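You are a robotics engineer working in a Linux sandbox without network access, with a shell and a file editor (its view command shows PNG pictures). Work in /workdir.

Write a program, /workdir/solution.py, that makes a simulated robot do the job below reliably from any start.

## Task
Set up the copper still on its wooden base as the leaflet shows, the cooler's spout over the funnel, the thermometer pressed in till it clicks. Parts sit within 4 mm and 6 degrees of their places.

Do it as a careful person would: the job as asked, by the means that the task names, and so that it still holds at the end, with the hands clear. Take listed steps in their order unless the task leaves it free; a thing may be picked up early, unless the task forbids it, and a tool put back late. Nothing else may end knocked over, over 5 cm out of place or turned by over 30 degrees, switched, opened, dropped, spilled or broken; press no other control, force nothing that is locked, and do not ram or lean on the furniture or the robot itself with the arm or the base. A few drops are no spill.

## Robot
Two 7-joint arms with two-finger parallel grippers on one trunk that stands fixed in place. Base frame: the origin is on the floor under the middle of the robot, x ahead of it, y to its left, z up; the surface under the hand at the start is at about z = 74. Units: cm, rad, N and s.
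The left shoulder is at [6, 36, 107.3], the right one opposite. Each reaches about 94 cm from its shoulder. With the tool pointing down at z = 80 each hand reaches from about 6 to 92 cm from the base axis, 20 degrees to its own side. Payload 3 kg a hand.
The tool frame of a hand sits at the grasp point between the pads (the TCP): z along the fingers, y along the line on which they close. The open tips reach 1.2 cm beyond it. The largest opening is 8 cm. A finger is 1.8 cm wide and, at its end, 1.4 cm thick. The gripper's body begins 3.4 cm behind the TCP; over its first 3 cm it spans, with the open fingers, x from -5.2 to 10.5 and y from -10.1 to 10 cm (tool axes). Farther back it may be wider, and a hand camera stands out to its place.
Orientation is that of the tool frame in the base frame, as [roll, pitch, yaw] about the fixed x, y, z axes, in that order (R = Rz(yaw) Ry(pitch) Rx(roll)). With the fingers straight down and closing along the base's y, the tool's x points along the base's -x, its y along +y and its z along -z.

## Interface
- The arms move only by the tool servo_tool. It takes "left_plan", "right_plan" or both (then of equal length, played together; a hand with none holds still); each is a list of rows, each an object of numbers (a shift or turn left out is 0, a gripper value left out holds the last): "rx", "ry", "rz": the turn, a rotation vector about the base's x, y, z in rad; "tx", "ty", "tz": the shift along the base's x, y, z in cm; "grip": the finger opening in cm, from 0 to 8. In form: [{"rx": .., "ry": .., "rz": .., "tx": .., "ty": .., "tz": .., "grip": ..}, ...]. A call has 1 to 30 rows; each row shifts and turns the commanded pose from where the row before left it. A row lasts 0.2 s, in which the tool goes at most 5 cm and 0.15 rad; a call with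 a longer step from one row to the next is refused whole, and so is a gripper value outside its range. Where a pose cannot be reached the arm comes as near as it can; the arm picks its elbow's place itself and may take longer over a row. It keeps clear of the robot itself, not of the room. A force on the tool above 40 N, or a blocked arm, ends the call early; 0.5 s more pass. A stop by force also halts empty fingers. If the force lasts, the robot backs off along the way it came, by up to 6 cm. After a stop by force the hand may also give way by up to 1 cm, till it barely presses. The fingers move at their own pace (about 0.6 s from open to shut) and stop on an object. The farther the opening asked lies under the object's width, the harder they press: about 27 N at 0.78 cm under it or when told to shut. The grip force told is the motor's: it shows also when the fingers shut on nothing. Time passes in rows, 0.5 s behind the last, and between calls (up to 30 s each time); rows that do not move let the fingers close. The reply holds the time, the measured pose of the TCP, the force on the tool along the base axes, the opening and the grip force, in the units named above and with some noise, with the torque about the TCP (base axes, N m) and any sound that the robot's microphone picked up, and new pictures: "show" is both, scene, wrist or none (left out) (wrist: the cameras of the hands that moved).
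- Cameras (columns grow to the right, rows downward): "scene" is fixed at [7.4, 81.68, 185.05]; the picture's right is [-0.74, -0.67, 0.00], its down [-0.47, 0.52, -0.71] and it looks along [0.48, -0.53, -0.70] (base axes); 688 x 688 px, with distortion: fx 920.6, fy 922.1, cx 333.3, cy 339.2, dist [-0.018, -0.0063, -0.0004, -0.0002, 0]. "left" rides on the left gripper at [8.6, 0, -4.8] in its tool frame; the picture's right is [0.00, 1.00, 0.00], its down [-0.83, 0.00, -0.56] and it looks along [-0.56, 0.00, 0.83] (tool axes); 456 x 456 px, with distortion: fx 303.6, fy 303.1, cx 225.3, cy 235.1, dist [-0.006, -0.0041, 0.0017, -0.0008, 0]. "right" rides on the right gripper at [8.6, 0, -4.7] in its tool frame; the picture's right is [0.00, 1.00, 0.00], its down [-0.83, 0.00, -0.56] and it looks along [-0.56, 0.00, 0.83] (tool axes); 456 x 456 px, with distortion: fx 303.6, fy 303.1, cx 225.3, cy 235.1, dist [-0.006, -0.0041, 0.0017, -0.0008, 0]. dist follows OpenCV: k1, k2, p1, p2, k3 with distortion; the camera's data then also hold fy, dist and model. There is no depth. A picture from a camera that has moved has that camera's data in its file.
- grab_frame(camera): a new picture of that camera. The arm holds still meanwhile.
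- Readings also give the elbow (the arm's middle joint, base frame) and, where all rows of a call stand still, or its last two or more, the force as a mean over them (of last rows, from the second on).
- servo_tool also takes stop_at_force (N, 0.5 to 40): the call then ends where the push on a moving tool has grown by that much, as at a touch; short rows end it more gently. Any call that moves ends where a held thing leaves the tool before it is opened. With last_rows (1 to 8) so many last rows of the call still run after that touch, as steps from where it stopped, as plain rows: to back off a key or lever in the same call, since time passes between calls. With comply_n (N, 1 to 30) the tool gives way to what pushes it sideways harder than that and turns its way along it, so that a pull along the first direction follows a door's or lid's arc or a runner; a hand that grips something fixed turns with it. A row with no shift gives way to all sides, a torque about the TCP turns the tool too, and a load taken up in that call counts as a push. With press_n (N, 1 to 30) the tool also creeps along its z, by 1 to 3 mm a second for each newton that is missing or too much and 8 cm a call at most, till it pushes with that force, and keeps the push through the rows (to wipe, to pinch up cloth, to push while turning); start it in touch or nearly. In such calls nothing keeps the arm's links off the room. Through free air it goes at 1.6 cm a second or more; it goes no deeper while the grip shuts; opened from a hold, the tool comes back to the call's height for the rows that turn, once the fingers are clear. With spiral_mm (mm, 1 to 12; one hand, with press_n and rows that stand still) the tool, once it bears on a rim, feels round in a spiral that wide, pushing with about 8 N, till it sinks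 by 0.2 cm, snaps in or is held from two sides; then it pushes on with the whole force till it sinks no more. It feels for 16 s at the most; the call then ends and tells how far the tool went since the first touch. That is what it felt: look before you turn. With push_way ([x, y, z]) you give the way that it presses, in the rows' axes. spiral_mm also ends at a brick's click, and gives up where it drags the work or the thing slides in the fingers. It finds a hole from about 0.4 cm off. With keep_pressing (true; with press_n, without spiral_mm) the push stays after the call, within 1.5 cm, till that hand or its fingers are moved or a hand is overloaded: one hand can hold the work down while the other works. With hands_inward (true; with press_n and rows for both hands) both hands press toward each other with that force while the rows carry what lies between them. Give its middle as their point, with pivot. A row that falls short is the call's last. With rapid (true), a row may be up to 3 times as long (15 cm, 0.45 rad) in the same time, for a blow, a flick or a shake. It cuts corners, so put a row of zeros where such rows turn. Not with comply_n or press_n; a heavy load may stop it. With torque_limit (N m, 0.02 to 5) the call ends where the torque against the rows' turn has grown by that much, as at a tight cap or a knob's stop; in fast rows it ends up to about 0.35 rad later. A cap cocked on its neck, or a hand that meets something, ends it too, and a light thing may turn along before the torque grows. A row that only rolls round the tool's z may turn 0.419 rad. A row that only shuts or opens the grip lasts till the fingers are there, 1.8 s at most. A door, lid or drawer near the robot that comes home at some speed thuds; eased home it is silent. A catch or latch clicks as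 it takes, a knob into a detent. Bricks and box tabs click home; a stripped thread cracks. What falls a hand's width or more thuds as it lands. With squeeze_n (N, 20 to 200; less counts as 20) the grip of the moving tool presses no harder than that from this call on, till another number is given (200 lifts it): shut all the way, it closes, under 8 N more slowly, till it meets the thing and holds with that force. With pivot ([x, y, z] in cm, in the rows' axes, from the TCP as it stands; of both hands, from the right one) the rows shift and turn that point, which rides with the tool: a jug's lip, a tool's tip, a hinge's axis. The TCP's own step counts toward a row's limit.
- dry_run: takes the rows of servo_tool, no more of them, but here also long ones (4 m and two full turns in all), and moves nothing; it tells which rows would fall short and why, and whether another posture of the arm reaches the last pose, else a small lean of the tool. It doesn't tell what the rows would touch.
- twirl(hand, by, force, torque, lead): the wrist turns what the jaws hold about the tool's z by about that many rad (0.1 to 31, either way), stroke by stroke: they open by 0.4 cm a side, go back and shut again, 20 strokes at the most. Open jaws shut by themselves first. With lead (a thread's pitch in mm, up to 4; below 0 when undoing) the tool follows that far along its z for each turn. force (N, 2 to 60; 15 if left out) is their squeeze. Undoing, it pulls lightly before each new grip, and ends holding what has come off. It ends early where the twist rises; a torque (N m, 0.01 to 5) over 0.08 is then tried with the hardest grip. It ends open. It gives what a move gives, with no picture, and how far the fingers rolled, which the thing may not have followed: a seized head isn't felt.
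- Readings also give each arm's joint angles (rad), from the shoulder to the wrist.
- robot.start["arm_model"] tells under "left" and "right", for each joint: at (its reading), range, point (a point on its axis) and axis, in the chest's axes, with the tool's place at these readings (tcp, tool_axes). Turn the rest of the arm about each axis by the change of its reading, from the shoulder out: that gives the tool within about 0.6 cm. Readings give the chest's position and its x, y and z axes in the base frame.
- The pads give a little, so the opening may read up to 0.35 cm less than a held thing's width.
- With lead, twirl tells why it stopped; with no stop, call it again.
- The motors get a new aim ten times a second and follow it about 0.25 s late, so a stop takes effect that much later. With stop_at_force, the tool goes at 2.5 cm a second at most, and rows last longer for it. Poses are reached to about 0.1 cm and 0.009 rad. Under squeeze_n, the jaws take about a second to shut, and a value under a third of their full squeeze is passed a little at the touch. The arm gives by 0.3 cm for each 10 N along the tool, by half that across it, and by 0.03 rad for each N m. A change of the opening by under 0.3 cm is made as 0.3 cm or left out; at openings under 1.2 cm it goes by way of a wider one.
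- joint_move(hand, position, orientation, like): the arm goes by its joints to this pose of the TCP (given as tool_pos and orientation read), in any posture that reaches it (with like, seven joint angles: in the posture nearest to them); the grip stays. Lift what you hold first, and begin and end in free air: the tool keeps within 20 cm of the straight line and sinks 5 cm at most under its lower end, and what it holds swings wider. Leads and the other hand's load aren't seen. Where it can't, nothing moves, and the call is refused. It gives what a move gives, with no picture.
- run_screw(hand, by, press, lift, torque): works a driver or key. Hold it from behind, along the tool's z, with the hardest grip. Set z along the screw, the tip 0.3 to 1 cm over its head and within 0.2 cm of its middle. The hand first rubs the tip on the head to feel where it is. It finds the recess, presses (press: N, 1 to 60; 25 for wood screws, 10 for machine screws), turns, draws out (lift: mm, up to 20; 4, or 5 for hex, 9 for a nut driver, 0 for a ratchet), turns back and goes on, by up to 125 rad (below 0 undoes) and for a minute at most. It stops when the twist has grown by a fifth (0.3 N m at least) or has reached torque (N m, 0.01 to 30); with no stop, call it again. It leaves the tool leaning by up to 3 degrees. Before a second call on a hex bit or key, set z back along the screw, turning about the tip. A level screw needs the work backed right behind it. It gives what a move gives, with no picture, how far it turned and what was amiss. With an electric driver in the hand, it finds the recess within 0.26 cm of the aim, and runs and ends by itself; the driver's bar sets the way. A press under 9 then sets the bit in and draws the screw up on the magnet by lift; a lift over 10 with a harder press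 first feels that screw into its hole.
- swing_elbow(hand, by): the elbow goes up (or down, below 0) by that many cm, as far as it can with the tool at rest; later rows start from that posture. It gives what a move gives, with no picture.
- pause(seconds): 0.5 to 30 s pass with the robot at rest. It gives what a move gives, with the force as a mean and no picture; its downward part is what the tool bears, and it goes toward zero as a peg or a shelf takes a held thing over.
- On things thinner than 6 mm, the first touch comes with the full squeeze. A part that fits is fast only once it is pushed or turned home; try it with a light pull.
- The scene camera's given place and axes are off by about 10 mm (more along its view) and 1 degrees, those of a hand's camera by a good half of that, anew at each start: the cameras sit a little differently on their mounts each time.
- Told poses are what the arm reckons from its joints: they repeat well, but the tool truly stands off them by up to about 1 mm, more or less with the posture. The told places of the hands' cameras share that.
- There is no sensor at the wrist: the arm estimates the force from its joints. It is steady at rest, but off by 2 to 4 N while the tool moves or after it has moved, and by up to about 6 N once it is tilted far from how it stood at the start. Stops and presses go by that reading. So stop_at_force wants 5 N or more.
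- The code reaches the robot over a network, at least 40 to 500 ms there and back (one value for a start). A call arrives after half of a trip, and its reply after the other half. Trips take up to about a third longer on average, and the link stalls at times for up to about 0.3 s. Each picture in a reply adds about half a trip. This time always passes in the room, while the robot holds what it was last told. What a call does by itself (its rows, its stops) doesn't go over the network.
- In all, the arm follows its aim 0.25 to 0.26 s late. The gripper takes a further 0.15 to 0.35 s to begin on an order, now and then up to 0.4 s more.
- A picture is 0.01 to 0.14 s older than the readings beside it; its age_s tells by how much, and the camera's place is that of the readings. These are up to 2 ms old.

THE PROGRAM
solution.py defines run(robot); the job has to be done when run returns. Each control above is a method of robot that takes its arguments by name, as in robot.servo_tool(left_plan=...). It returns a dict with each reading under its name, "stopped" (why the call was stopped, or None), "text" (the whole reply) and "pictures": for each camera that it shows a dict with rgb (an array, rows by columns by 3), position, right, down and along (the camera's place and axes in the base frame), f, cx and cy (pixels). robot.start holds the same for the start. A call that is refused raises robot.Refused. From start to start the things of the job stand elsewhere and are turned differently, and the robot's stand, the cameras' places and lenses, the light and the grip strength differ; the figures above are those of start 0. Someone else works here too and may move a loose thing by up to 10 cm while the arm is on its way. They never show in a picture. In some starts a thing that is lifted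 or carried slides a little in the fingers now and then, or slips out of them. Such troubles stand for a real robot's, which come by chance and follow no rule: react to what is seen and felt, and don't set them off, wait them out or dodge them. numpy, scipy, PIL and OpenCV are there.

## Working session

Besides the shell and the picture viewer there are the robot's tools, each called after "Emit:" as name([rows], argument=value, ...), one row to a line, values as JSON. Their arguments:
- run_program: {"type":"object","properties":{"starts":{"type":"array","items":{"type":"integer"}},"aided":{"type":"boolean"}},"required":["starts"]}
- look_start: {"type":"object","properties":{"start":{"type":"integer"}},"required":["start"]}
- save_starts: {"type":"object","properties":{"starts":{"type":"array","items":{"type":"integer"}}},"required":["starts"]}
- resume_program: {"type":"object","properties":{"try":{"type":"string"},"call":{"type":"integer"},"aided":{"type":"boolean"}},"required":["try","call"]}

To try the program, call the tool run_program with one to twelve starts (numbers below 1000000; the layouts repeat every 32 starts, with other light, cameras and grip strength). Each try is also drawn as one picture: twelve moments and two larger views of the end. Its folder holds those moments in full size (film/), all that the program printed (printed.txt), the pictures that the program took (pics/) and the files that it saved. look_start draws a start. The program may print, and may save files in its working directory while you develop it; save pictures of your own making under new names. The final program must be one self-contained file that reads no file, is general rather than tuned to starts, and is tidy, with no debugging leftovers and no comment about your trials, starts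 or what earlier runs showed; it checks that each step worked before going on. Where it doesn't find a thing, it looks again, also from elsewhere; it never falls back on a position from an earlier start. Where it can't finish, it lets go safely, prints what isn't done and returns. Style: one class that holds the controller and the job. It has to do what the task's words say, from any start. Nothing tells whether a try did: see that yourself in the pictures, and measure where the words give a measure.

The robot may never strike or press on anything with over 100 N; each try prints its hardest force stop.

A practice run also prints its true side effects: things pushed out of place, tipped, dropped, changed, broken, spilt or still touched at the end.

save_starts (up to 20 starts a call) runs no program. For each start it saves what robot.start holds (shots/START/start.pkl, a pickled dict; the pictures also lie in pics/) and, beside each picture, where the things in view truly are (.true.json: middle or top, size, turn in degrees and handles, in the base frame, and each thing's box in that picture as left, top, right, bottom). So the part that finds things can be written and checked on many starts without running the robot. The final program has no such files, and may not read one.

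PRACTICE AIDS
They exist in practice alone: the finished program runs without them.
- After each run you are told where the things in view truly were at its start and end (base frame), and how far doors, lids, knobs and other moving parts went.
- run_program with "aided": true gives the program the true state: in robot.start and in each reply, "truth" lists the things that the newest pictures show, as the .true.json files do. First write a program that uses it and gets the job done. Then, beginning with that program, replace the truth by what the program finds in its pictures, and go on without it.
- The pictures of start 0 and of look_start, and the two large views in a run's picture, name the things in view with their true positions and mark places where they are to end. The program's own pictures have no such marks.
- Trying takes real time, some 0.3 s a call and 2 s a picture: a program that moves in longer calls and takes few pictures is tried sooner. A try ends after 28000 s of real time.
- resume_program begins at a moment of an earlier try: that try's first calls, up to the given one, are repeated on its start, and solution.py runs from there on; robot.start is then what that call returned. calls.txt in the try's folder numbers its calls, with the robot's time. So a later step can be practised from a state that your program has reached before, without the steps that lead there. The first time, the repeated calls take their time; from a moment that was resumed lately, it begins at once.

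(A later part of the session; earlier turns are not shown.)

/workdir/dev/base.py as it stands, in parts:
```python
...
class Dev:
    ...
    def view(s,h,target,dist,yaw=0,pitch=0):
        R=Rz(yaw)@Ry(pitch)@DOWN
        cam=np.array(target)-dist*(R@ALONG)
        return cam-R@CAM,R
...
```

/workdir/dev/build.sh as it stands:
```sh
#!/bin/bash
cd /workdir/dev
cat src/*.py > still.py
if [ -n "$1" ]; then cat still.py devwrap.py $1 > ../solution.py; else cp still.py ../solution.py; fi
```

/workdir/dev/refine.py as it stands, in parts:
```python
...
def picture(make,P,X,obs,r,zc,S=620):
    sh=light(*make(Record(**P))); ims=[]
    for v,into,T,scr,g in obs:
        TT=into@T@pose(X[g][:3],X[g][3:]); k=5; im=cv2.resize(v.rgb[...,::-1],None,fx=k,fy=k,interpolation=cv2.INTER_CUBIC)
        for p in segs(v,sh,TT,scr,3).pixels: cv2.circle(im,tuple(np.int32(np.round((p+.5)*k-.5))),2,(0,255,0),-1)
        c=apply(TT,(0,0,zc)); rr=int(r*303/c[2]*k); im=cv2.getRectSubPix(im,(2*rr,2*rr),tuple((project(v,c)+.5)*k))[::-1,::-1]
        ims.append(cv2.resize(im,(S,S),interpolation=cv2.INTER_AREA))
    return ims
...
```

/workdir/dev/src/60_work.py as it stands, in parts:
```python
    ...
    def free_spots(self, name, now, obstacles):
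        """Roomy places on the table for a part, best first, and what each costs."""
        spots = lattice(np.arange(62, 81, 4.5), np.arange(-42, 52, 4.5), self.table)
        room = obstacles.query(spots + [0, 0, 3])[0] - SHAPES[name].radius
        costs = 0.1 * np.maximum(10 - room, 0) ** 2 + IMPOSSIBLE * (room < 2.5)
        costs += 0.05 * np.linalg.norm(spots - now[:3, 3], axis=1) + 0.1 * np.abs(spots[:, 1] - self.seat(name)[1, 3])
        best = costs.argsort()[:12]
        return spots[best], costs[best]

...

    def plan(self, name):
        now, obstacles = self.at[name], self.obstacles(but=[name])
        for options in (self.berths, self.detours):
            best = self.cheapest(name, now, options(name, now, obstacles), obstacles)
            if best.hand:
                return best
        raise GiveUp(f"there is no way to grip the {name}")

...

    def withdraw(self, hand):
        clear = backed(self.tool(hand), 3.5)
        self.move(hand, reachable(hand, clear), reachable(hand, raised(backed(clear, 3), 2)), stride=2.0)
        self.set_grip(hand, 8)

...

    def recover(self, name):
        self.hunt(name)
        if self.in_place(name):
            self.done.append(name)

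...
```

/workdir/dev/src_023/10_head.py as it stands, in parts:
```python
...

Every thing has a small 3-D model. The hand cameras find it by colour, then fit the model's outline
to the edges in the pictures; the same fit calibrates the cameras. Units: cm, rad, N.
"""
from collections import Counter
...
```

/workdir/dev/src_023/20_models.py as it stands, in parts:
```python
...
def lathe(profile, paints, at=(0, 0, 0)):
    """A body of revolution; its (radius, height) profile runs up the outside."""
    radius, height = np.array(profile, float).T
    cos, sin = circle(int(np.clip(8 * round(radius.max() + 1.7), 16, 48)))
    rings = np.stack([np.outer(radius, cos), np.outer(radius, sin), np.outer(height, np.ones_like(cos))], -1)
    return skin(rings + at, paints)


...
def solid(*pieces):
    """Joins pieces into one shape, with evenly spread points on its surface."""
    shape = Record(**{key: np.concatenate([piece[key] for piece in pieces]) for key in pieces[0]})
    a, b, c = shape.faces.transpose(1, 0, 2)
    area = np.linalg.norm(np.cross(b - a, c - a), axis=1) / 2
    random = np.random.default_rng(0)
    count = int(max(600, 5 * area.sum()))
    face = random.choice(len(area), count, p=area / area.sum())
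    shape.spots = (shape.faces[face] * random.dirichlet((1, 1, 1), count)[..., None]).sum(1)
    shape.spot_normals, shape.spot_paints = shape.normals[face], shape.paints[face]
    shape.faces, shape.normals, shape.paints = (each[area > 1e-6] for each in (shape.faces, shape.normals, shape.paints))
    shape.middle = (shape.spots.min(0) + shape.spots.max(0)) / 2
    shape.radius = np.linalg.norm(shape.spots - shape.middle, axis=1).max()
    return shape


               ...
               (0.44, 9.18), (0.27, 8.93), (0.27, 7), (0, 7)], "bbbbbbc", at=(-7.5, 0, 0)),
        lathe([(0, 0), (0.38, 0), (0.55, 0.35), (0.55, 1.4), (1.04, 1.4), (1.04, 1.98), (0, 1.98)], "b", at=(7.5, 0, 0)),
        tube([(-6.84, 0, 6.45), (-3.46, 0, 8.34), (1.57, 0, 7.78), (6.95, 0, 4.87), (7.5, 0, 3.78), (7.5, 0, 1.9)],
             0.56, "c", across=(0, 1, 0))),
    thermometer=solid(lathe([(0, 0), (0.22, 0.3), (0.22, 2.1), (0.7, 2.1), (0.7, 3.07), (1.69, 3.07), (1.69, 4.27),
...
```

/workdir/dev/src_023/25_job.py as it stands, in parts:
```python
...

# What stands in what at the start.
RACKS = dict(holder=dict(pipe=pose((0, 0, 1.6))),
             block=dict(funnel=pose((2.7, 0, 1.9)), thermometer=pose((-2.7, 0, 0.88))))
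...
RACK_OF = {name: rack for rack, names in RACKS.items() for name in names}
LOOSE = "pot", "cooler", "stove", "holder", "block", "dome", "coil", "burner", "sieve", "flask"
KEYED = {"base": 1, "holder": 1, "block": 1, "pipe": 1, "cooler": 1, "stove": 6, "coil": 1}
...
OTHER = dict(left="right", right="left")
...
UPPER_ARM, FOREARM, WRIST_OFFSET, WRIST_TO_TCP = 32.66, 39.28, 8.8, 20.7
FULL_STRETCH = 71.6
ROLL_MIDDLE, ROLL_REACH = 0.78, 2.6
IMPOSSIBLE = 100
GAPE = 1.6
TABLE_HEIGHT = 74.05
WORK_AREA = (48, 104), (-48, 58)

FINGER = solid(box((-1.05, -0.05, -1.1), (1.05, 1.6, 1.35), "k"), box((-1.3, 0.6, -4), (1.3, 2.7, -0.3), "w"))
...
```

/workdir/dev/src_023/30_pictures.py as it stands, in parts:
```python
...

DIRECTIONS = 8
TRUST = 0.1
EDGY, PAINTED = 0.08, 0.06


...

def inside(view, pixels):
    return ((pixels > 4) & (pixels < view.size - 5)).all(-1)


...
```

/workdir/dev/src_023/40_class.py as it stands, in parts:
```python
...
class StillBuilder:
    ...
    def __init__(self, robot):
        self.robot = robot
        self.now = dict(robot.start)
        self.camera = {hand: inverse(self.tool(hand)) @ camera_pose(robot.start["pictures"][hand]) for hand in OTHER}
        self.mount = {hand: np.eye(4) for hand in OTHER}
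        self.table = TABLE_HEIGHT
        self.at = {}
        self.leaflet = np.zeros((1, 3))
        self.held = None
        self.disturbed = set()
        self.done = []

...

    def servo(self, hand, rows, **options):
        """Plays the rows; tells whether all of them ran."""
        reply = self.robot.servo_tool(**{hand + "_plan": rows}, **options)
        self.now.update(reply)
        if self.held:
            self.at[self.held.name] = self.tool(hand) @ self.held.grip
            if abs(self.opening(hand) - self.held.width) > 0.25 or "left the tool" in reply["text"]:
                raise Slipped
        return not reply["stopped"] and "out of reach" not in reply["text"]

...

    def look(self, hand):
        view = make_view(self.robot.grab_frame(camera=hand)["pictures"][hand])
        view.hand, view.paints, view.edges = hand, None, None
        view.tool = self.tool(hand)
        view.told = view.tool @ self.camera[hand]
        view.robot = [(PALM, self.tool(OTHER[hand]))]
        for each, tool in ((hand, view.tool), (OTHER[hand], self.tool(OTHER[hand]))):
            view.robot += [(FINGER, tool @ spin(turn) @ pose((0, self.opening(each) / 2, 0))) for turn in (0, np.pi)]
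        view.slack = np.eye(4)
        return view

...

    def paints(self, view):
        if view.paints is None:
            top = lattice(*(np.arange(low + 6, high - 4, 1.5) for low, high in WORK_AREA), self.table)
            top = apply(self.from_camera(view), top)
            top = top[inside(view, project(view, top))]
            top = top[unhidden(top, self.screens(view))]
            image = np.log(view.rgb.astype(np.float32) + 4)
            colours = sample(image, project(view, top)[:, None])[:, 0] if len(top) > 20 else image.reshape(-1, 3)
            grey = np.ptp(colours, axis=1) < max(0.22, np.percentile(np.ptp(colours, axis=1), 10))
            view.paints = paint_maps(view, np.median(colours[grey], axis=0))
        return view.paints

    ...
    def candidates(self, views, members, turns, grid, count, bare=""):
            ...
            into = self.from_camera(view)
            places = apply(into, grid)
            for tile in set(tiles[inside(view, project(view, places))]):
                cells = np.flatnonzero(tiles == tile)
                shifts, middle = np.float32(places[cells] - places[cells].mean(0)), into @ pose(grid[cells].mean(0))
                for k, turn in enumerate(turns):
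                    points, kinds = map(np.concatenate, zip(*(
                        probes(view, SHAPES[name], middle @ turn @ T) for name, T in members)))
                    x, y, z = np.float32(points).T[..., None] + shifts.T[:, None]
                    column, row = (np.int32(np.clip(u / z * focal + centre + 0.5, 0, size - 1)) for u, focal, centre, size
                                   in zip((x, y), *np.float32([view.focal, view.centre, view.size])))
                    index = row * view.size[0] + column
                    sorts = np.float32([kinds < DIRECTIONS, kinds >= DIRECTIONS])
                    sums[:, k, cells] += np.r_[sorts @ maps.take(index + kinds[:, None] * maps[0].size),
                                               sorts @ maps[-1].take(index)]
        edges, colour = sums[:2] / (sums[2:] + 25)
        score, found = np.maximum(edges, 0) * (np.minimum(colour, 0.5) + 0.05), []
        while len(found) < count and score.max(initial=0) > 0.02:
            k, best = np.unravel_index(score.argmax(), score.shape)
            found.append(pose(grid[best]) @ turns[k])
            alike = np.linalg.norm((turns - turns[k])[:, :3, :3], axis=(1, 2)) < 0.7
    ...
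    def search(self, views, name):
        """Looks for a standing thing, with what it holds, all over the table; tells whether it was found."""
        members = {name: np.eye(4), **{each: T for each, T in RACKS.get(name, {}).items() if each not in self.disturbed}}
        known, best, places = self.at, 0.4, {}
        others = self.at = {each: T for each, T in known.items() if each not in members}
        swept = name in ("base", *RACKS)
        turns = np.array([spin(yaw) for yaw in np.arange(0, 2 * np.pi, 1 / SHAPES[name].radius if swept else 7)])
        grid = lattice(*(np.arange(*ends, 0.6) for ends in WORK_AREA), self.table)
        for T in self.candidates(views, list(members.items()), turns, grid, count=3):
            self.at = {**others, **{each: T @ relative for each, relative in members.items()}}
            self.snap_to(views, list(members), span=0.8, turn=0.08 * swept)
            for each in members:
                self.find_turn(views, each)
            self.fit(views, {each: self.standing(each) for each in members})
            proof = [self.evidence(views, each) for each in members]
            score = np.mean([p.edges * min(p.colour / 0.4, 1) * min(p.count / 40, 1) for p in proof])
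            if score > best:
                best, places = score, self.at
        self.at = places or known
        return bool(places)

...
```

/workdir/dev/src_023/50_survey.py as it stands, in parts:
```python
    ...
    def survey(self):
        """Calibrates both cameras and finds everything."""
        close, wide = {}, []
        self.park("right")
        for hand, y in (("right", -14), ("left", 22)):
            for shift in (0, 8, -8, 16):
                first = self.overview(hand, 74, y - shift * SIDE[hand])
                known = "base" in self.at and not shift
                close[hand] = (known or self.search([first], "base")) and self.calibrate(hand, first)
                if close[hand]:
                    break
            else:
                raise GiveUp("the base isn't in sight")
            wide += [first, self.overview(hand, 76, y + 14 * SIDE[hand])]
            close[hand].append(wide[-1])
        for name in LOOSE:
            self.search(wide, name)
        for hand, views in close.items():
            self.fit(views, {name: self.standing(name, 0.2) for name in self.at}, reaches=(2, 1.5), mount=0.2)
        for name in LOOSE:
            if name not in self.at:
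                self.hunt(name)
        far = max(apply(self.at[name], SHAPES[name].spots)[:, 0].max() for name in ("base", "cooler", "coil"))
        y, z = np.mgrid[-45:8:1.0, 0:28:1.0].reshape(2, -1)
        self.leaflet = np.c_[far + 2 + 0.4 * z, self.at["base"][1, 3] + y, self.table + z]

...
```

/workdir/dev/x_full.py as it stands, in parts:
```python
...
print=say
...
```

```bash
cd /workdir/dev && rm -rf src_025; cp -r src src_025; python3 - <<'EOF'
import glob
def sub(f,a,b,n=1):
    s=open('src/'+f).read(); assert s.count(a)>=1,(f,a); open('src/'+f,'w').write(s.replace(a,b) if n==0 else s.replace(a,b,n))
sub('40_class.py','        self.table = TABLE_HEIGHT\n','')
for f in glob.glob('src/*.py'):
    s=open(f).read(); open(f,'w').write(s.replace('self.table','TABLE').replace('TABLE_HEIGHT','TABLE'))
sub('10_head.py','''Every thing has a small 3-D model. The hand cameras find it by colour, then fit the model's outline
to the edges in the pictures; the same fit calibrates the cameras. Units: cm, rad, N.
''','''Every thing has a small 3-D model. The hand cameras find it by its colours and edges, then fit the model's outline
to the edges in the pictures; the same fit calibrates the cameras and follows a part while it is in the fingers.
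Each part is gripped so that the hand has room at both ends of its way, lowered by touch, and checked in a picture.
A part that has been moved or has fallen is looked for and, if need be, stood up first. Units: cm, rad, N.
''')
sub('20_models.py','''    shape.faces, shape.normals, shape.paints = (each[area > 1e-6] for each in (shape.faces, shape.normals, shape.paints))
''','''    real = area > 1e-6
    shape.faces, shape.normals, shape.paints = shape.faces[real], shape.normals[real], shape.paints[real]
''')
sub('20_models.py','''        lathe([(0, 0), (0.38, 0), (0.55, 0.35), (0.55, 1.4), (1.04, 1.4), (1.04, 1.98), (0, 1.98)], "b", at=(7.5, 0, 0)),
''','''        lathe([(0, 0), (0.38, 0), (0.55, 0.35), (0.55, 1.4), (1.04, 1.4), (1.04, 1.98), (0, 1.98)], "b",
              at=(7.5, 0, 0)),
''')
sub('25_job.py','# What stands in what at the start.\n','''
# ---------------------------------------------------------------- the leaflet

# What stands in which rack until it is taken.
''')
sub('25_job.py','''LOOSE = "pot"''','''
# The things that stand on the table, the plainest to see first; and in how many turns those look alike that aren't round.
LOOSE = "pot"'''.replace('''# The things that stand on the table, the plainest to see first; and in how many turns those look alike that aren't round.
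''','''# The things that stand on the table, the plainest to see first, and the symmetry of those that aren't round.
'''))
sub('25_job.py','''FULL_STRETCH = 71.6
ROLL_MIDDLE, ROLL_REACH = 0.78, 2.6
IMPOSSIBLE = 100
GAPE = 1.6
TABLE = 74.05
WORK_AREA = (48, 104), (-48, 58)
''','''FULL_STRETCH = 71.6                     # from shoulder to wrist
ROLL_MIDDLE, ROLL_REACH = 0.78, 2.6     # the range of the wrist's roll
IMPOSSIBLE = 100                        # the cost that rules a grip out
GAPE = 1.6                              # how much wider than a part the fingers open
TABLE = 74.05                           # the height of the table top
WORK_AREA = (48, 104), (-48, 58)        # the part of it that is searched, in x and y
''')
sub('30_pictures.py','''DIRECTIONS = 8
TRUST = 0.1
EDGY, PAINTED = 0.08, 0.06
''','''DIRECTIONS = 8                  # of the edges that a search tells apart
TRUST = 0.1                     # the weight of one point of an outline in a fit
EDGY, PAINTED = 0.08, 0.06      # the least edges and colour that make a place worth a search
''')
sub('40_class.py','''                    x, y, z = np.float32(points).T[..., None] + shifts.T[:, None]
                    column, row = (np.int32(np.clip(u / z * focal + centre + 0.5, 0, size - 1)) for u, focal, centre, size
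                                   in zip((x, y), *np.float32([view.focal, view.centre, view.size])))
                    index = row * view.size[0] + column
''','''                    index = pixel_index(view, *(np.float32(points).T[..., None] + shifts.T[:, None]))
''')
sub('30_pictures.py','''def inside(''','''def pixel_index(view, x, y, z):
    """Where points fall in the flattened picture; those outside of it fall on its border."""
    column, row = (np.int32(np.clip(u / z * focal + centre + 0.5, 0, size - 1))
                   for u, focal, centre, size in zip((x, y), *np.float32([view.focal, view.centre, view.size])))
    return row * view.size[0] + column


def inside(''')
sub('40_class.py','''        members = {name: np.eye(4), **{each: T for each, T in RACKS.get(name, {}).items() if each not in self.disturbed}}
''','''        members = {name: np.eye(4)}
        members.update((each, T) for each, T in RACKS.get(name, {}).items() if each not in self.disturbed)
''')
sub('40_class.py','''        self.mount = {hand: np.eye(4) for hand in OTHER}
        self.at = {}
        self.leaflet = np.zeros((1, 3))
        self.held = None
        self.disturbed = set()
        self.done = []
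''','''        self.mount = {hand: np.eye(4) for hand in OTHER}    # how each camera sits off its told place
        self.at = {}                                        # the pose of each thing found so far
        self.leaflet = np.zeros((1, 3))                     # points that fence the leaflet off
        self.held = None                                    # the part in the fingers
        self.disturbed = set()                              # parts that may have fallen or left their rack
        self.done = []                                      # parts seen on their seats
''')
sub('50_survey.py','''        far = max(apply''','''        self.fence_leaflet()

    def fence_leaflet(self):
        """Keeps the hands out of the room behind the base, the cooler and the coil, where the leaflet leans back."""
        far = max(apply''')
sub('60_work.py','''    def plan(self, name):
''','''    def plan(self, name):
        """How to take a part, and where to."""
''')
sub('60_work.py','''    def recover(self, name):
''','''    def recover(self, name):
        """Finds a part again; one that has come to rest on its seat is left there."""
''')
sub('60_work.py','''    def withdraw(self, hand):
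''','''    def withdraw(self, hand):
        """Backs off along the fingers, then opens them wide."""
''')
sub('40_class.py','''    def look(self, hand):
''','''    def look(self, hand):
        """A new picture, with where its camera and both hands were."""
''')
sub('40_class.py','''    def paints(self, view):
''','''    def paints(self, view):
        """The view's paint maps; the bare table top serves as its white."""
''')
sub('40_class.py','''    def servo(self, hand, rows, **options):
        """Plays the rows; tells whether all of them ran."""''','''    def servo(self, hand, rows, **options):
        """Plays the rows; tells whether all of them ran. Raises Slipped if the held part is lost."""''')
EOF
sed -i 's/s\.table/TABLE/g' x_fall.py; ./build.sh; python3 lint.py ../solution.py 1; wc -l ../solution.py; sed -n '/^COLOURS/,/^def resting/p' ../solution.py | head -24; grep -n "KEYED\|LOOSE" ../solution.py | cut -c1-140
```

```text
1443 ../solution.py
COLOURS = dict(
    b=((0.25, -0.63, -0.55), (0.09, 0.20, 0.55)), c=((0.52, -0.48, -0.75), (0.14, 0.22, 0.70)),
    d=((0.24, -0.24, -0.65), (0.05, 0.07, 0.45)), g=((-0.16, -0.31, -0.80), (0.06, 0.10, 0.50)),
    k=((0.00, 0.00, -1.25), (0.07, 0.09, 0.38)), o=((0.20, -0.34, -0.40), (0.05, 0.09, 0.45)),
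    s=((0.00, -0.04, -0.30), (0.06, 0.10, 0.45)), t=((-0.27, -0.04, -0.05), (0.11, 0.07, 0.50)),
    u=((0.00, 0.27, -0.55), (0.07, 0.13, 0.50)), w=((-0.02, 0.01, 0.30), (0.05, 0.06, 0.30)),
)


# ---------------------------------------------------------------- the leaflet

# What stands in which rack until it is taken.
RACKS = dict(holder=dict(pipe=pose((0, 0, 1.6))),
             block=dict(funnel=pose((2.7, 0, 1.9)), thermometer=pose((-2.7, 0, 0.88))))


def step(hand, on, seat, depth, grip, width, folds=0, wall=0.0):
    """One step of the leaflet: the part sits at `seat` in the frame of the part `on`, `depth` below where it
    first touches. It is held at the height `grip`, where it is `width` thick: across its axis, or by its wall
    at the radius `wall`. It fits in `folds` turns about its axis (0: in any)."""
    return Record(hand=hand, on=on, seat=seat, depth=depth, grip=grip, width=width, folds=folds, wall=wall)


STEPS = dict(
261:LOOSE = "pot", "cooler", "stove", "holder", "block", "dome", "coil", "burner", "sieve", "flask"
262:KEYED = {"base": 1, "holder": 1, "block": 1, "pipe": 1, "cooler": 1, "stove": 6, "coil": 1}
841:        return pose(self.at[name][:3, 3]), (shift, shift, 0, 0, 0, 0.2 * (name in KEYED or lean(self.at[name]) > 0.1))
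855:        for turn in np.arange(0, 2 * np.pi / KEYED[name], 0.07):
943:        return middle, (1, 1, 1, 0.2, 0.2, 0.2 * (name in KEYED))
1013:        for name in LOOSE:
1017:        for name in LOOSE:
1368:        for thing in (*LOOSE, *self.disturbed.intersection(RACK_OF)):
```

```bash
cd /workdir/runs && sed -n 76,84p 024_start42/calls.txt | cut -c1-220; ls 024_start42/pics | wc -l; du -sh /workdir/runs; df -h /workdir | tail -1; cd ../dev; ./build.sh x_full.py
```

```text
76 139.3 s grab_frame
77 141.3 s servo_tool
78 141.6 s grab_frame
79 143.4 s servo_tool
80 145.6 s pause
81 147.5 s servo_tool
82 149.1 s servo_tool
83 151.9 s servo_tool
84 152.2 s grab_frame
228
6.3G	/workdir/runs
/dev/vda        252G  8.0G   74G  10% /
```

Emit:
run_program(starts=[54,55,56,57,58,59,60,61])

```text
start 54: the program ran to its end; ended at 477 s after 285 calls; force stops 0; side effects: none; picture: runs/026_start54/film.png
truly, at the start (base frame, cm): still base middle [77.3, 5.2, 79.2], turned -94.0 degrees; spirit burner middle [58.2, 25.0, 75.9], turned -82.0 degrees; stove ring middle [73.2, 29.7, 77.1], turned -76.0 degrees; copper pot middle [88.7, 31.9, 78.9], turned -83.0 degrees; rosemary sieve middle [60.9, 40.7, 77.4], turned -104.0 degrees; copper dome middle [72.3, 46.2, 78.3], turned -100.0 degrees; small flask middle [58.7, 9.6, 76.3], turned -77.0 degrees; small funnel middle [61.0, -4.0, 77.3], turned -99.0 degrees; copper cooler middle [84.3, -19.0, 78.2], turned -90.0 degrees; copper coil middle [80.2, -34.2, 79.6], turned -78.0 degrees; swan neck pipe middle [64.4, -26.2, 80.2], turned -74.0 degrees; thermometer middle [61.8, 1.4, 77.1], turned -99.0 degrees; pipe holder middle [64.4, -26.2, 77.3], turned -74.0 degrees; drilled block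 middle [61.4, -1.3, 75.5], turned -99.0 degrees
truly, at the end (base frame, cm): still base middle [77.3, 5.2, 79.2], turned -94.0 degrees; spirit burner middle [80.9, 12.5, 77.9], turned -58.0 degrees; stove ring middle [80.8, 12.5, 79.1], turned -94.0 degrees; copper pot middle [80.9, 12.5, 86.1], turned -98.0 degrees; copper dome middle [80.9, 12.5, 94.4], turned -123.0 degrees; small flask middle [71.3, -1.7, 78.3], turned -56.0 degrees; small funnel middle [71.3, -1.7, 81.0], turned -145.0 degrees; copper cooler middle [77.3, -2.3, 87.7], turned -94.0 degrees; copper coil middle [79.7, -2.4, 89.5], turned -51.0 degrees; swan neck pipe middle [80.4, 5.0, 98.3], turned -94.0 degrees; thermometer middle [80.9, 12.5, 103.0], turned -69.0 degrees; pipe holder middle [64.4, -26.2, 77.3], turned -74.0 degrees
done 11 unconfirmed:burner search:burner:1 S []

start 55: the program ran to its end; ended at 488 s after 277 calls; force stops 0; side effects: none; picture: runs/026_start55/film.png
truly, at the start (base frame, cm): still base middle [78.8, 5.2, 79.2], turned -94.0 degrees; spirit burner middle [58.6, 27.4, 75.9], turned -67.0 degrees; stove ring middle [73.7, 29.1, 77.1], turned -77.0 degrees; copper pot middle [89.6, 32.0, 78.9], turned -73.0 degrees; rosemary sieve middle [57.6, 37.1, 77.4], turned -69.0 degrees; copper dome middle [74.3, 46.2, 78.3], turned -117.0 degrees; small flask middle [60.9, 14.1, 76.3], turned -81.0 degrees; small funnel middle [58.3, 0.6, 77.3], turned -106.0 degrees; copper cooler middle [74.3, -17.3, 78.2], turned -91.0 degrees; copper coil middle [86.0, -28.0, 79.6], turned -84.0 degrees; swan neck pipe middle [59.9, -18.9, 80.2], turned -105.0 degrees; thermometer middle [59.7, 5.8, 77.1], turned -106.0 degrees; pipe holder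 middle [59.9, -18.9, 77.3], turned -105.0 degrees; drilled block middle [59.0, 3.2, 75.5], turned -106.0 degrees
truly, at the end (base frame, cm): still base middle [78.8, 5.2, 79.2], turned -94.0 degrees; spirit burner middle [82.3, 12.5, 77.9], turned -61.0 degrees; stove ring middle [82.3, 12.4, 79.1], turned -94.0 degrees; copper pot middle [82.4, 12.4, 86.1], turned -88.0 degrees; copper dome middle [82.3, 12.4, 94.4], turned -140.0 degrees; small flask middle [72.7, -1.8, 78.3], turned -75.0 degrees; small funnel middle [72.7, -1.8, 81.0], turned -145.0 degrees; copper cooler middle [78.9, -2.3, 87.7], turned -94.0 degrees; copper coil middle [81.3, -2.4, 89.5], turned -60.0 degrees; swan neck pipe middle [81.8, 5.0, 98.3], turned -94.0 degrees; thermometer middle [82.3, 12.5, 103.0], turned -96.0 degrees; pipe holder middle [59.9, -18.9, 77.3], turned -105.0 degrees
done 11  []

start 56: the program ran to its end; ended at 453 s after 274 calls; force stops 0; side effects: none; picture: runs/026_start56/film.png
truly, at the start (base frame, cm): still base middle [75.9, 6.7, 79.2], turned -93.0 degrees; spirit burner middle [57.7, 24.5, 75.9], turned -101.0 degrees; stove ring middle [71.5, 30.9, 77.1], turned -95.0 degrees; copper pot middle [84.0, 29.5, 78.9], turned -90.0 degrees; rosemary sieve middle [58.1, 37.7, 77.4], turned -83.0 degrees; copper dome middle [82.5, 44.1, 78.3], turned -104.0 degrees; small flask middle [60.4, 16.1, 76.3], turned -64.0 degrees; small funnel middle [60.6, -9.3, 77.3], turned -57.0 degrees; copper cooler middle [78.3, -16.7, 78.2], turned -79.0 degrees; copper coil middle [70.7, -33.3, 79.6], turned -55.0 degrees; swan neck pipe middle [59.2, -25.0, 80.2], turned -93.0 degrees; thermometer middle [57.7, -4.8, 77.1],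 turned -57.0 degrees; pipe holder middle [59.2, -25.0, 77.3], turned -93.0 degrees; drilled block middle [59.2, -7.0, 75.5], turned -57.0 degrees
truly, at the end (base frame, cm): still base middle [75.9, 6.7, 79.2], turned -93.0 degrees; spirit burner middle [79.3, 14.1, 77.9], turned -114.0 degrees; stove ring middle [79.3, 14.1, 79.1], turned -93.0 degrees; copper pot middle [79.3, 14.1, 86.1], turned -103.0 degrees; copper dome middle [79.3, 14.2, 94.4], turned -125.0 degrees; small flask middle [70.1, -0.5, 78.3], turned -77.0 degrees; small funnel middle [70.1, -0.5, 81.0], turned 17.0 degrees; copper cooler middle [76.2, -0.8, 87.7], turned -91.0 degrees; copper coil middle [78.5, -0.8, 89.5], turned -32.0 degrees; swan neck pipe middle [78.9, 6.7, 98.3], turned -92.0 degrees; thermometer middle [79.2, 14.2, 103.0], turned -23.0 degrees; pipe holder middle [59.2, -25.0, 77.3], turned -93.0 degrees
done 11  []

start 57: the program ran to its end; ended at 553 s after 330 calls; force stops 0; side effects: none; picture: runs/026_start57/film.png
truly, at the start (base frame, cm): still base middle [79.0, 4.8, 79.2], turned -93.0 degrees; spirit burner middle [61.1, 26.4, 75.9], turned -74.0 degrees; stove ring middle [71.2, 28.6, 77.1], turned -89.0 degrees; copper pot middle [84.0, 28.5, 78.9], turned -91.0 degrees; rosemary sieve middle [61.6, 39.0, 77.4], turned -108.0 degrees; copper dome middle [71.4, 40.0, 78.3], turned -72.0 degrees; small flask middle [62.5, 2.6, 76.3], turned -74.0 degrees; small funnel middle [61.2, -10.4, 77.3], turned -81.0 degrees; copper cooler middle [81.5, -19.2, 78.2], turned -81.0 degrees; copper coil middle [84.5, -32.8, 79.6], turned -74.0 degrees; swan neck pipe middle [68.9, -28.6, 80.2], turned -90.0 degrees; thermometer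 middle [60.4, -5.0, 77.1], turned -81.0 degrees; drilled block middle [60.8, -7.7, 75.5], turned -81.0 degrees; pipe holder middle [68.9, -28.6, 77.3], turned -90.0 degrees
truly, at the end (base frame, cm): still base middle [79.0, 4.8, 79.2], turned -93.0 degrees; spirit burner middle [82.3, 12.2, 77.9], turned -117.0 degrees; stove ring middle [82.4, 12.1, 79.1], turned -93.0 degrees; copper pot middle [82.5, 12.2, 86.1], turned -94.0 degrees; copper dome middle [82.4, 12.2, 94.4], turned -80.0 degrees; small flask middle [73.0, -2.4, 78.3], turned -57.0 degrees; small funnel middle [73.1, -2.4, 81.0], turned -104.0 degrees; copper cooler middle [79.2, -2.6, 87.7], turned -93.0 degrees; copper coil middle [81.6, -2.8, 89.5], turned -45.0 degrees; swan neck pipe middle [82.0, 4.6, 98.3], turned -93.0 degrees; thermometer middle [82.4, 12.1, 103.0], turned -65.0 degrees; pipe holder middle [68.9, -28.6, 77.3], turned -90.0 degrees
done 11 |lost:dome 120deg 120deg U 0deg S []

start 58: the program ran to its end; ended at 451 s after 274 calls; force stops 0; side effects: none; picture: runs/026_start58/film.png
truly, at the start (base frame, cm): still base middle [75.5, 5.8, 79.2], turned -90.0 degrees; spirit burner middle [64.4, 27.4, 75.9], turned -89.0 degrees; stove ring middle [74.2, 30.0, 77.1], turned -91.0 degrees; copper pot middle [94.3, 29.1, 78.9], turned -76.0 degrees; rosemary sieve middle [72.6, 41.6, 77.4], turned -92.0 degrees; copper dome middle [81.3, 44.2, 78.3], turned -88.0 degrees; small flask middle [58.8, 19.5, 76.3], turned -60.0 degrees; small funnel middle [61.3, 2.6, 77.3], turned -93.0 degrees; copper cooler middle [82.2, -19.2, 78.2], turned -81.0 degrees; copper coil middle [84.8, -33.9, 79.6], turned -82.0 degrees; swan neck pipe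 middle [64.4, -21.1, 80.2], turned -118.0 degrees; thermometer middle [61.6, 8.0, 77.1], turned -93.0 degrees; pipe holder middle [64.4, -21.1, 77.3], turned -118.0 degrees; drilled block middle [61.5, 5.3, 75.5], turned -93.0 degrees
truly, at the end (base frame, cm): still base middle [75.5, 5.8, 79.2], turned -90.0 degrees; spirit burner middle [78.5, 13.3, 77.9], turned -139.0 degrees; stove ring middle [78.5, 13.3, 79.1], turned -90.0 degrees; copper pot middle [78.6, 13.3, 86.1], turned -96.0 degrees; copper dome middle [78.5, 13.4, 94.4], turned -119.0 degrees; small flask middle [69.9, -1.7, 78.3], turned -69.0 degrees; small funnel middle [69.9, -1.7, 81.0], turned -158.0 degrees; copper cooler middle [76.0, -1.7, 87.7], turned -90.0 degrees; copper coil middle [78.4, -1.6, 89.5], turned -48.0 degrees; swan neck pipe middle [78.5, 5.9, 98.3], turned -90.0 degrees; thermometer middle [78.5, 13.4, 103.0], turned -69.0 degrees; pipe holder middle [64.4, -21.1, 77.3], turned -118.0 degrees
done 11  []

start 59: the program ran to its end; ended at 441 s after 277 calls; force stops 0; side effects: none; picture: runs/026_start59/film.png
truly, at the start (base frame, cm): still base middle [73.3, 4.9, 79.2], turned -91.0 degrees; spirit burner middle [57.2, 22.1, 75.9], turned -71.0 degrees; stove ring middle [74.6, 28.2, 77.1], turned -100.0 degrees; copper pot middle [94.4, 22.3, 78.9], turned -83.0 degrees; rosemary sieve middle [61.2, 37.5, 77.4], turned -104.0 degrees; copper dome middle [71.0, 45.2, 78.3], turned -74.0 degrees; small flask middle [58.5, 7.0, 76.3], turned -84.0 degrees; small funnel middle [57.0, -8.1, 77.3], turned -104.0 degrees; copper cooler middle [87.8, -17.8, 78.2], turned -88.0 degrees; copper coil middle [81.3, -30.9, 79.6], turned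 -79.0 degrees; swan neck pipe middle [62.2, -28.4, 80.2], turned -103.0 degrees; thermometer middle [58.3, -2.9, 77.1], turned -104.0 degrees; pipe holder middle [62.2, -28.4, 77.3], turned -103.0 degrees; drilled block middle [57.7, -5.5, 75.5], turned -104.0 degrees
truly, at the end (base frame, cm): still base middle [73.3, 4.9, 79.2], turned -91.0 degrees; spirit burner middle [76.4, 12.4, 77.9], turned -82.0 degrees; stove ring middle [76.4, 12.5, 79.1], turned -91.0 degrees; copper pot middle [76.4, 12.5, 86.1], turned -94.0 degrees; copper dome middle [76.5, 12.5, 94.4], turned -105.0 degrees; small flask middle [67.6, -2.4, 78.3], turned -85.0 degrees; small funnel middle [67.6, -2.4, 81.0], turned -141.0 degrees; copper cooler middle [73.8, -2.7, 87.7], turned -89.0 degrees; copper coil middle [76.1, -2.5, 89.5], turned -56.0 degrees; swan neck pipe middle [76.3, 5.0, 98.3], turned -92.0 degrees; thermometer middle [76.5, 12.5, 103.0], turned -80.0 degrees; pipe holder middle [62.2, -28.4, 77.3], turned -103.0 degrees
done 11 spiral:cooler []

start 60: the program ran to its end; ended at 646 s after 357 calls; force stops 0; side effects: none; picture: runs/026_start60/film.png
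truly, at the start (base frame, cm): still base middle [79.6, 4.6, 79.2], turned -86.0 degrees; spirit burner middle [60.7, 29.3, 75.9], turned -86.0 degrees; stove ring middle [71.0, 29.0, 77.1], turned -90.0 degrees; copper pot middle [83.3, 28.3, 78.9], turned -95.0 degrees; rosemary sieve middle [58.6, 38.9, 77.4], turned -80.0 degrees; copper dome middle [67.9, 44.6, 78.3], turned -78.0 degrees; small flask middle [58.6, 13.0, 76.3], turned -62.0 degrees; small funnel middle [62.9, -6.4, 77.3], turned -72.0 degrees; copper cooler middle [78.5, -18.5, 78.2], turned -73.0 degrees; copper coil middle [78.3, -34.8, 79.6], turned -122.0 degrees; swan neck pipe middle [60.7, -21.5, 80.2], turned -93.0 degrees; thermometer middle [61.3, -1.3, 77.1], turned -72.0 degrees; pipe holder middle [60.7, -21.5, 77.3], turned -93.0 degrees; drilled block middle [62.1, -3.9, 75.5], turned -72.0 degrees
truly, at the end (base frame, cm): still base middle [79.6, 4.6, 79.2], turned -86.0 degrees; spirit burner middle [82.0, 12.4, 77.9], turned -102.0 degrees; stove ring middle [82.0, 12.3, 79.1], turned -86.0 degrees; copper pot middle [82.0, 12.3, 86.1], turned -100.0 degrees; copper dome middle [82.0, 12.3, 94.4], turned -60.0 degrees; small flask middle [74.7, -3.2, 78.3], turned -57.0 degrees; small funnel middle [74.8, -3.2, 81.0], turned 25.0 degrees; copper cooler middle [80.7, -2.8, 87.7], turned -85.0 degrees; copper coil middle [83.1, -2.6, 89.5], turned -90.0 degrees; swan neck pipe middle [82.6, 4.9, 98.3], turned -86.0 degrees; thermometer middle [82.0, 12.4, 103.0], turned -68.0 degrees; pipe holder middle [60.7, -21.5, 77.3], turned -93.0 degrees
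done 11 slid:burner |lost:dome 120deg 120deg U 0deg S |lost:coil 0deg S []

start 61: the program ran to its end; ended at 549 s after 286 calls; force stops 0; side effects: none; picture: runs/026_start61/film.png
truly, at the start (base frame, cm): still base middle [76.6, 4.3, 79.2], turned -79.0 degrees; spirit burner middle [61.3, 27.9, 75.9], turned -86.0 degrees; stove ring middle [74.3, 29.7, 77.1], turned -114.0 degrees; copper pot middle [88.4, 28.6, 78.9], turned -84.0 degrees; rosemary sieve middle [58.8, 39.3, 77.4], turned -108.0 degrees; copper dome middle [75.0, 45.8, 78.3], turned -67.0 degrees; small flask middle [56.6, 9.8, 76.3], turned -91.0 degrees; small funnel middle [59.0, -7.5, 77.3], turned -94.0 degrees; copper cooler middle [84.6, -19.9, 78.2], turned -89.0 degrees; copper coil middle [76.5, -34.4, 79.6], turned -98.0 degrees; swan neck pipe middle [63.9, -28.2, 80.2], turned -75.0 degrees; thermometer middle [59.4, -2.2, 77.1], turned -94.0 degrees; pipe holder middle [63.9, -28.2, 77.3], turned -75.0 degrees; drilled block middle [59.2, -4.8, 75.5], turned -94.0 degrees
truly, at the end (base frame, cm): still base middle [76.6, 4.3, 79.2], turned -79.0 degrees; spirit burner middle [78.1, 12.2, 77.9], turned -85.0 degrees; stove ring middle [78.2, 12.2, 79.1], turned -139.0 degrees; copper pot middle [78.2, 12.2, 86.1], turned -103.0 degrees; copper dome middle [78.2, 12.2, 94.4], turned -94.0 degrees; small flask middle [72.6, -4.1, 78.3], turned -80.0 degrees; small funnel middle [72.6, -4.1, 81.0], turned -120.0 degrees; copper cooler middle [78.6, -3.0, 87.7], turned -79.0 degrees; copper coil middle [81.0, -2.6, 89.5], turned -81.0 degrees; swan neck pipe middle [79.5, 4.8, 98.3], turned -79.0 degrees; thermometer middle [78.1, 12.2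, 103.0], turned -69.0 degrees; pipe holder middle [63.9, -28.2, 77.3], turned -75.0 degrees
done 11 search:flask:1 unconfirmed:pot search:pot:1 S search:flask:1 []
```

```bash
cd /workdir/runs && grep -h -A3 LOST 026_*/dev.txt | grep "LOST\|locate" | cut -c1-110; grep -A17 "== cooler" 026_start59/dev.txt | grep -v "seat base" | cut -c1-150 | head -15; python3 -c "
import cv2
im=cv2.imread('026_start60/film.png'); print(im.shape); h=im.shape[0]
cv2.imwrite('/workdir/dev/o.png',cv2.resize(im,None,fx=1000/im.shape[1],fy=1000/im.shape[1],interpolation=cv2.INTER_AREA))"
```

```text
  LOST 123 w0.00 [76.39 27.6   4.42] y-5.6 l0.2
  locate 128 dome [76.42 27.59] 5s [69.49 24.47  5.26] y55.1 l119.7 e0.71 c0.57 n496 
  locate 134 dome [67.12 21.59] 6s [69.5  24.46  5.29] y55.0 l120.0 e0.76 c0.67 n382 
  LOST 123 w0.00 [72.31 34.34  3.1 ] y-8.0 l0.4
  locate 128 dome [72.35 34.32] 4s [67.2  31.05  5.31] y55.6 l119.7 e0.69 c0.56 n477 
  locate 134 dome [65.3  27.85] 6s [67.18 31.05  5.32] y55.6 l119.8 e0.78 c0.67 n393 
  LOST 264 w0.00 [ 80.38 -20.24   3.65] y-38.7 l0.8
  locate 269 coil [ 80.46 -20.21] 111s [ 79.85 -24.42   0.05] y-124.2 l0.2 e0.75 c0.64 n1484 
== cooler right seat cost 0.9 w 0.38 lean 0>0 tool 28>28 [-3.35 -1.93  7.78] call 178
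  confirm 180 cooler [ 90.11 -17.86   0.05] y-88.7 l0.0 d [-0.22 -0.05  0.  ] e0.81 c0.43 n563  
  confirm 183 cooler [ 90.18 -17.78   0.05] y-88.0 l0.0 d [0.07 0.07 0.  ] e0.54 c0.64 n474  
  track 185 w0.41 a0.83 n379 d [-0.11  0.11  0.  ] [-0.02  0.   -0.34]  l0
  track 188 w0.41 a0.66 n379 d [-0.02  0.01 -0.01] [ 0.06  0.05 -0.1 ]  l0
  track 190 w0.41 a0.63 n379  l0
   [call 192] STOP stopped in row 9 (right hand): touch
  track 193 w0.41 a0.51 n379  l0
   [call 194] {'the right tool went since the first touch': [-0.21, -0.17, -0.06]}
  track 195 w0.41 a0.61 n288 d [-0.21 -0.12  0.06] [-0.94  1.59  0.2 ]  l0
  lowered [-0.08 -0.2   0.03]
  confirm 199 cooler [76.08 -2.66  9.55] y-88.6 l0.0 d [-0.04 -0.08  0.  ] e0.84 c0.39 n508  
== coil right seat cost 0.1 w 2.24 lean 0>0 tool 9>9 [ 0.    0.   10.43] call 201
  confirm 203 coil [ 81.26 -30.97   0.05] y-13.8 l0.0 d [-0.19  0.14  0.  ] e0.61 c0.50 n628  
  confirm 206 coil [ 81.32 -31.     0.05] y-16.2 l0.0 d [ 0.05 -0.03 -0.  ] e0.52 c0.53 n1034  
(1000, 1280, 3)
```

View /workdir/dev/o.png

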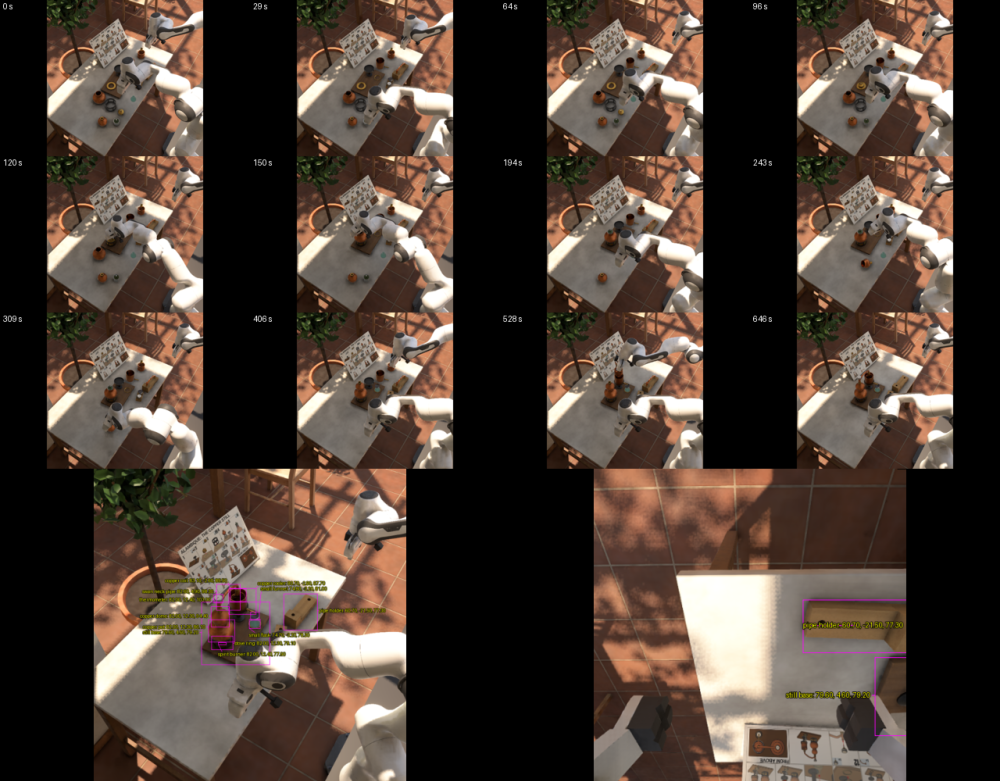

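```bash
cd /workdir/dev && ./build.sh && python3 lint.py ../solution.py 1; wc -l ../solution.py; grep -n "open(\|pickle\|truth\|dev.txt" ../solution.py | head
```

```text
1443 ../solution.py
```

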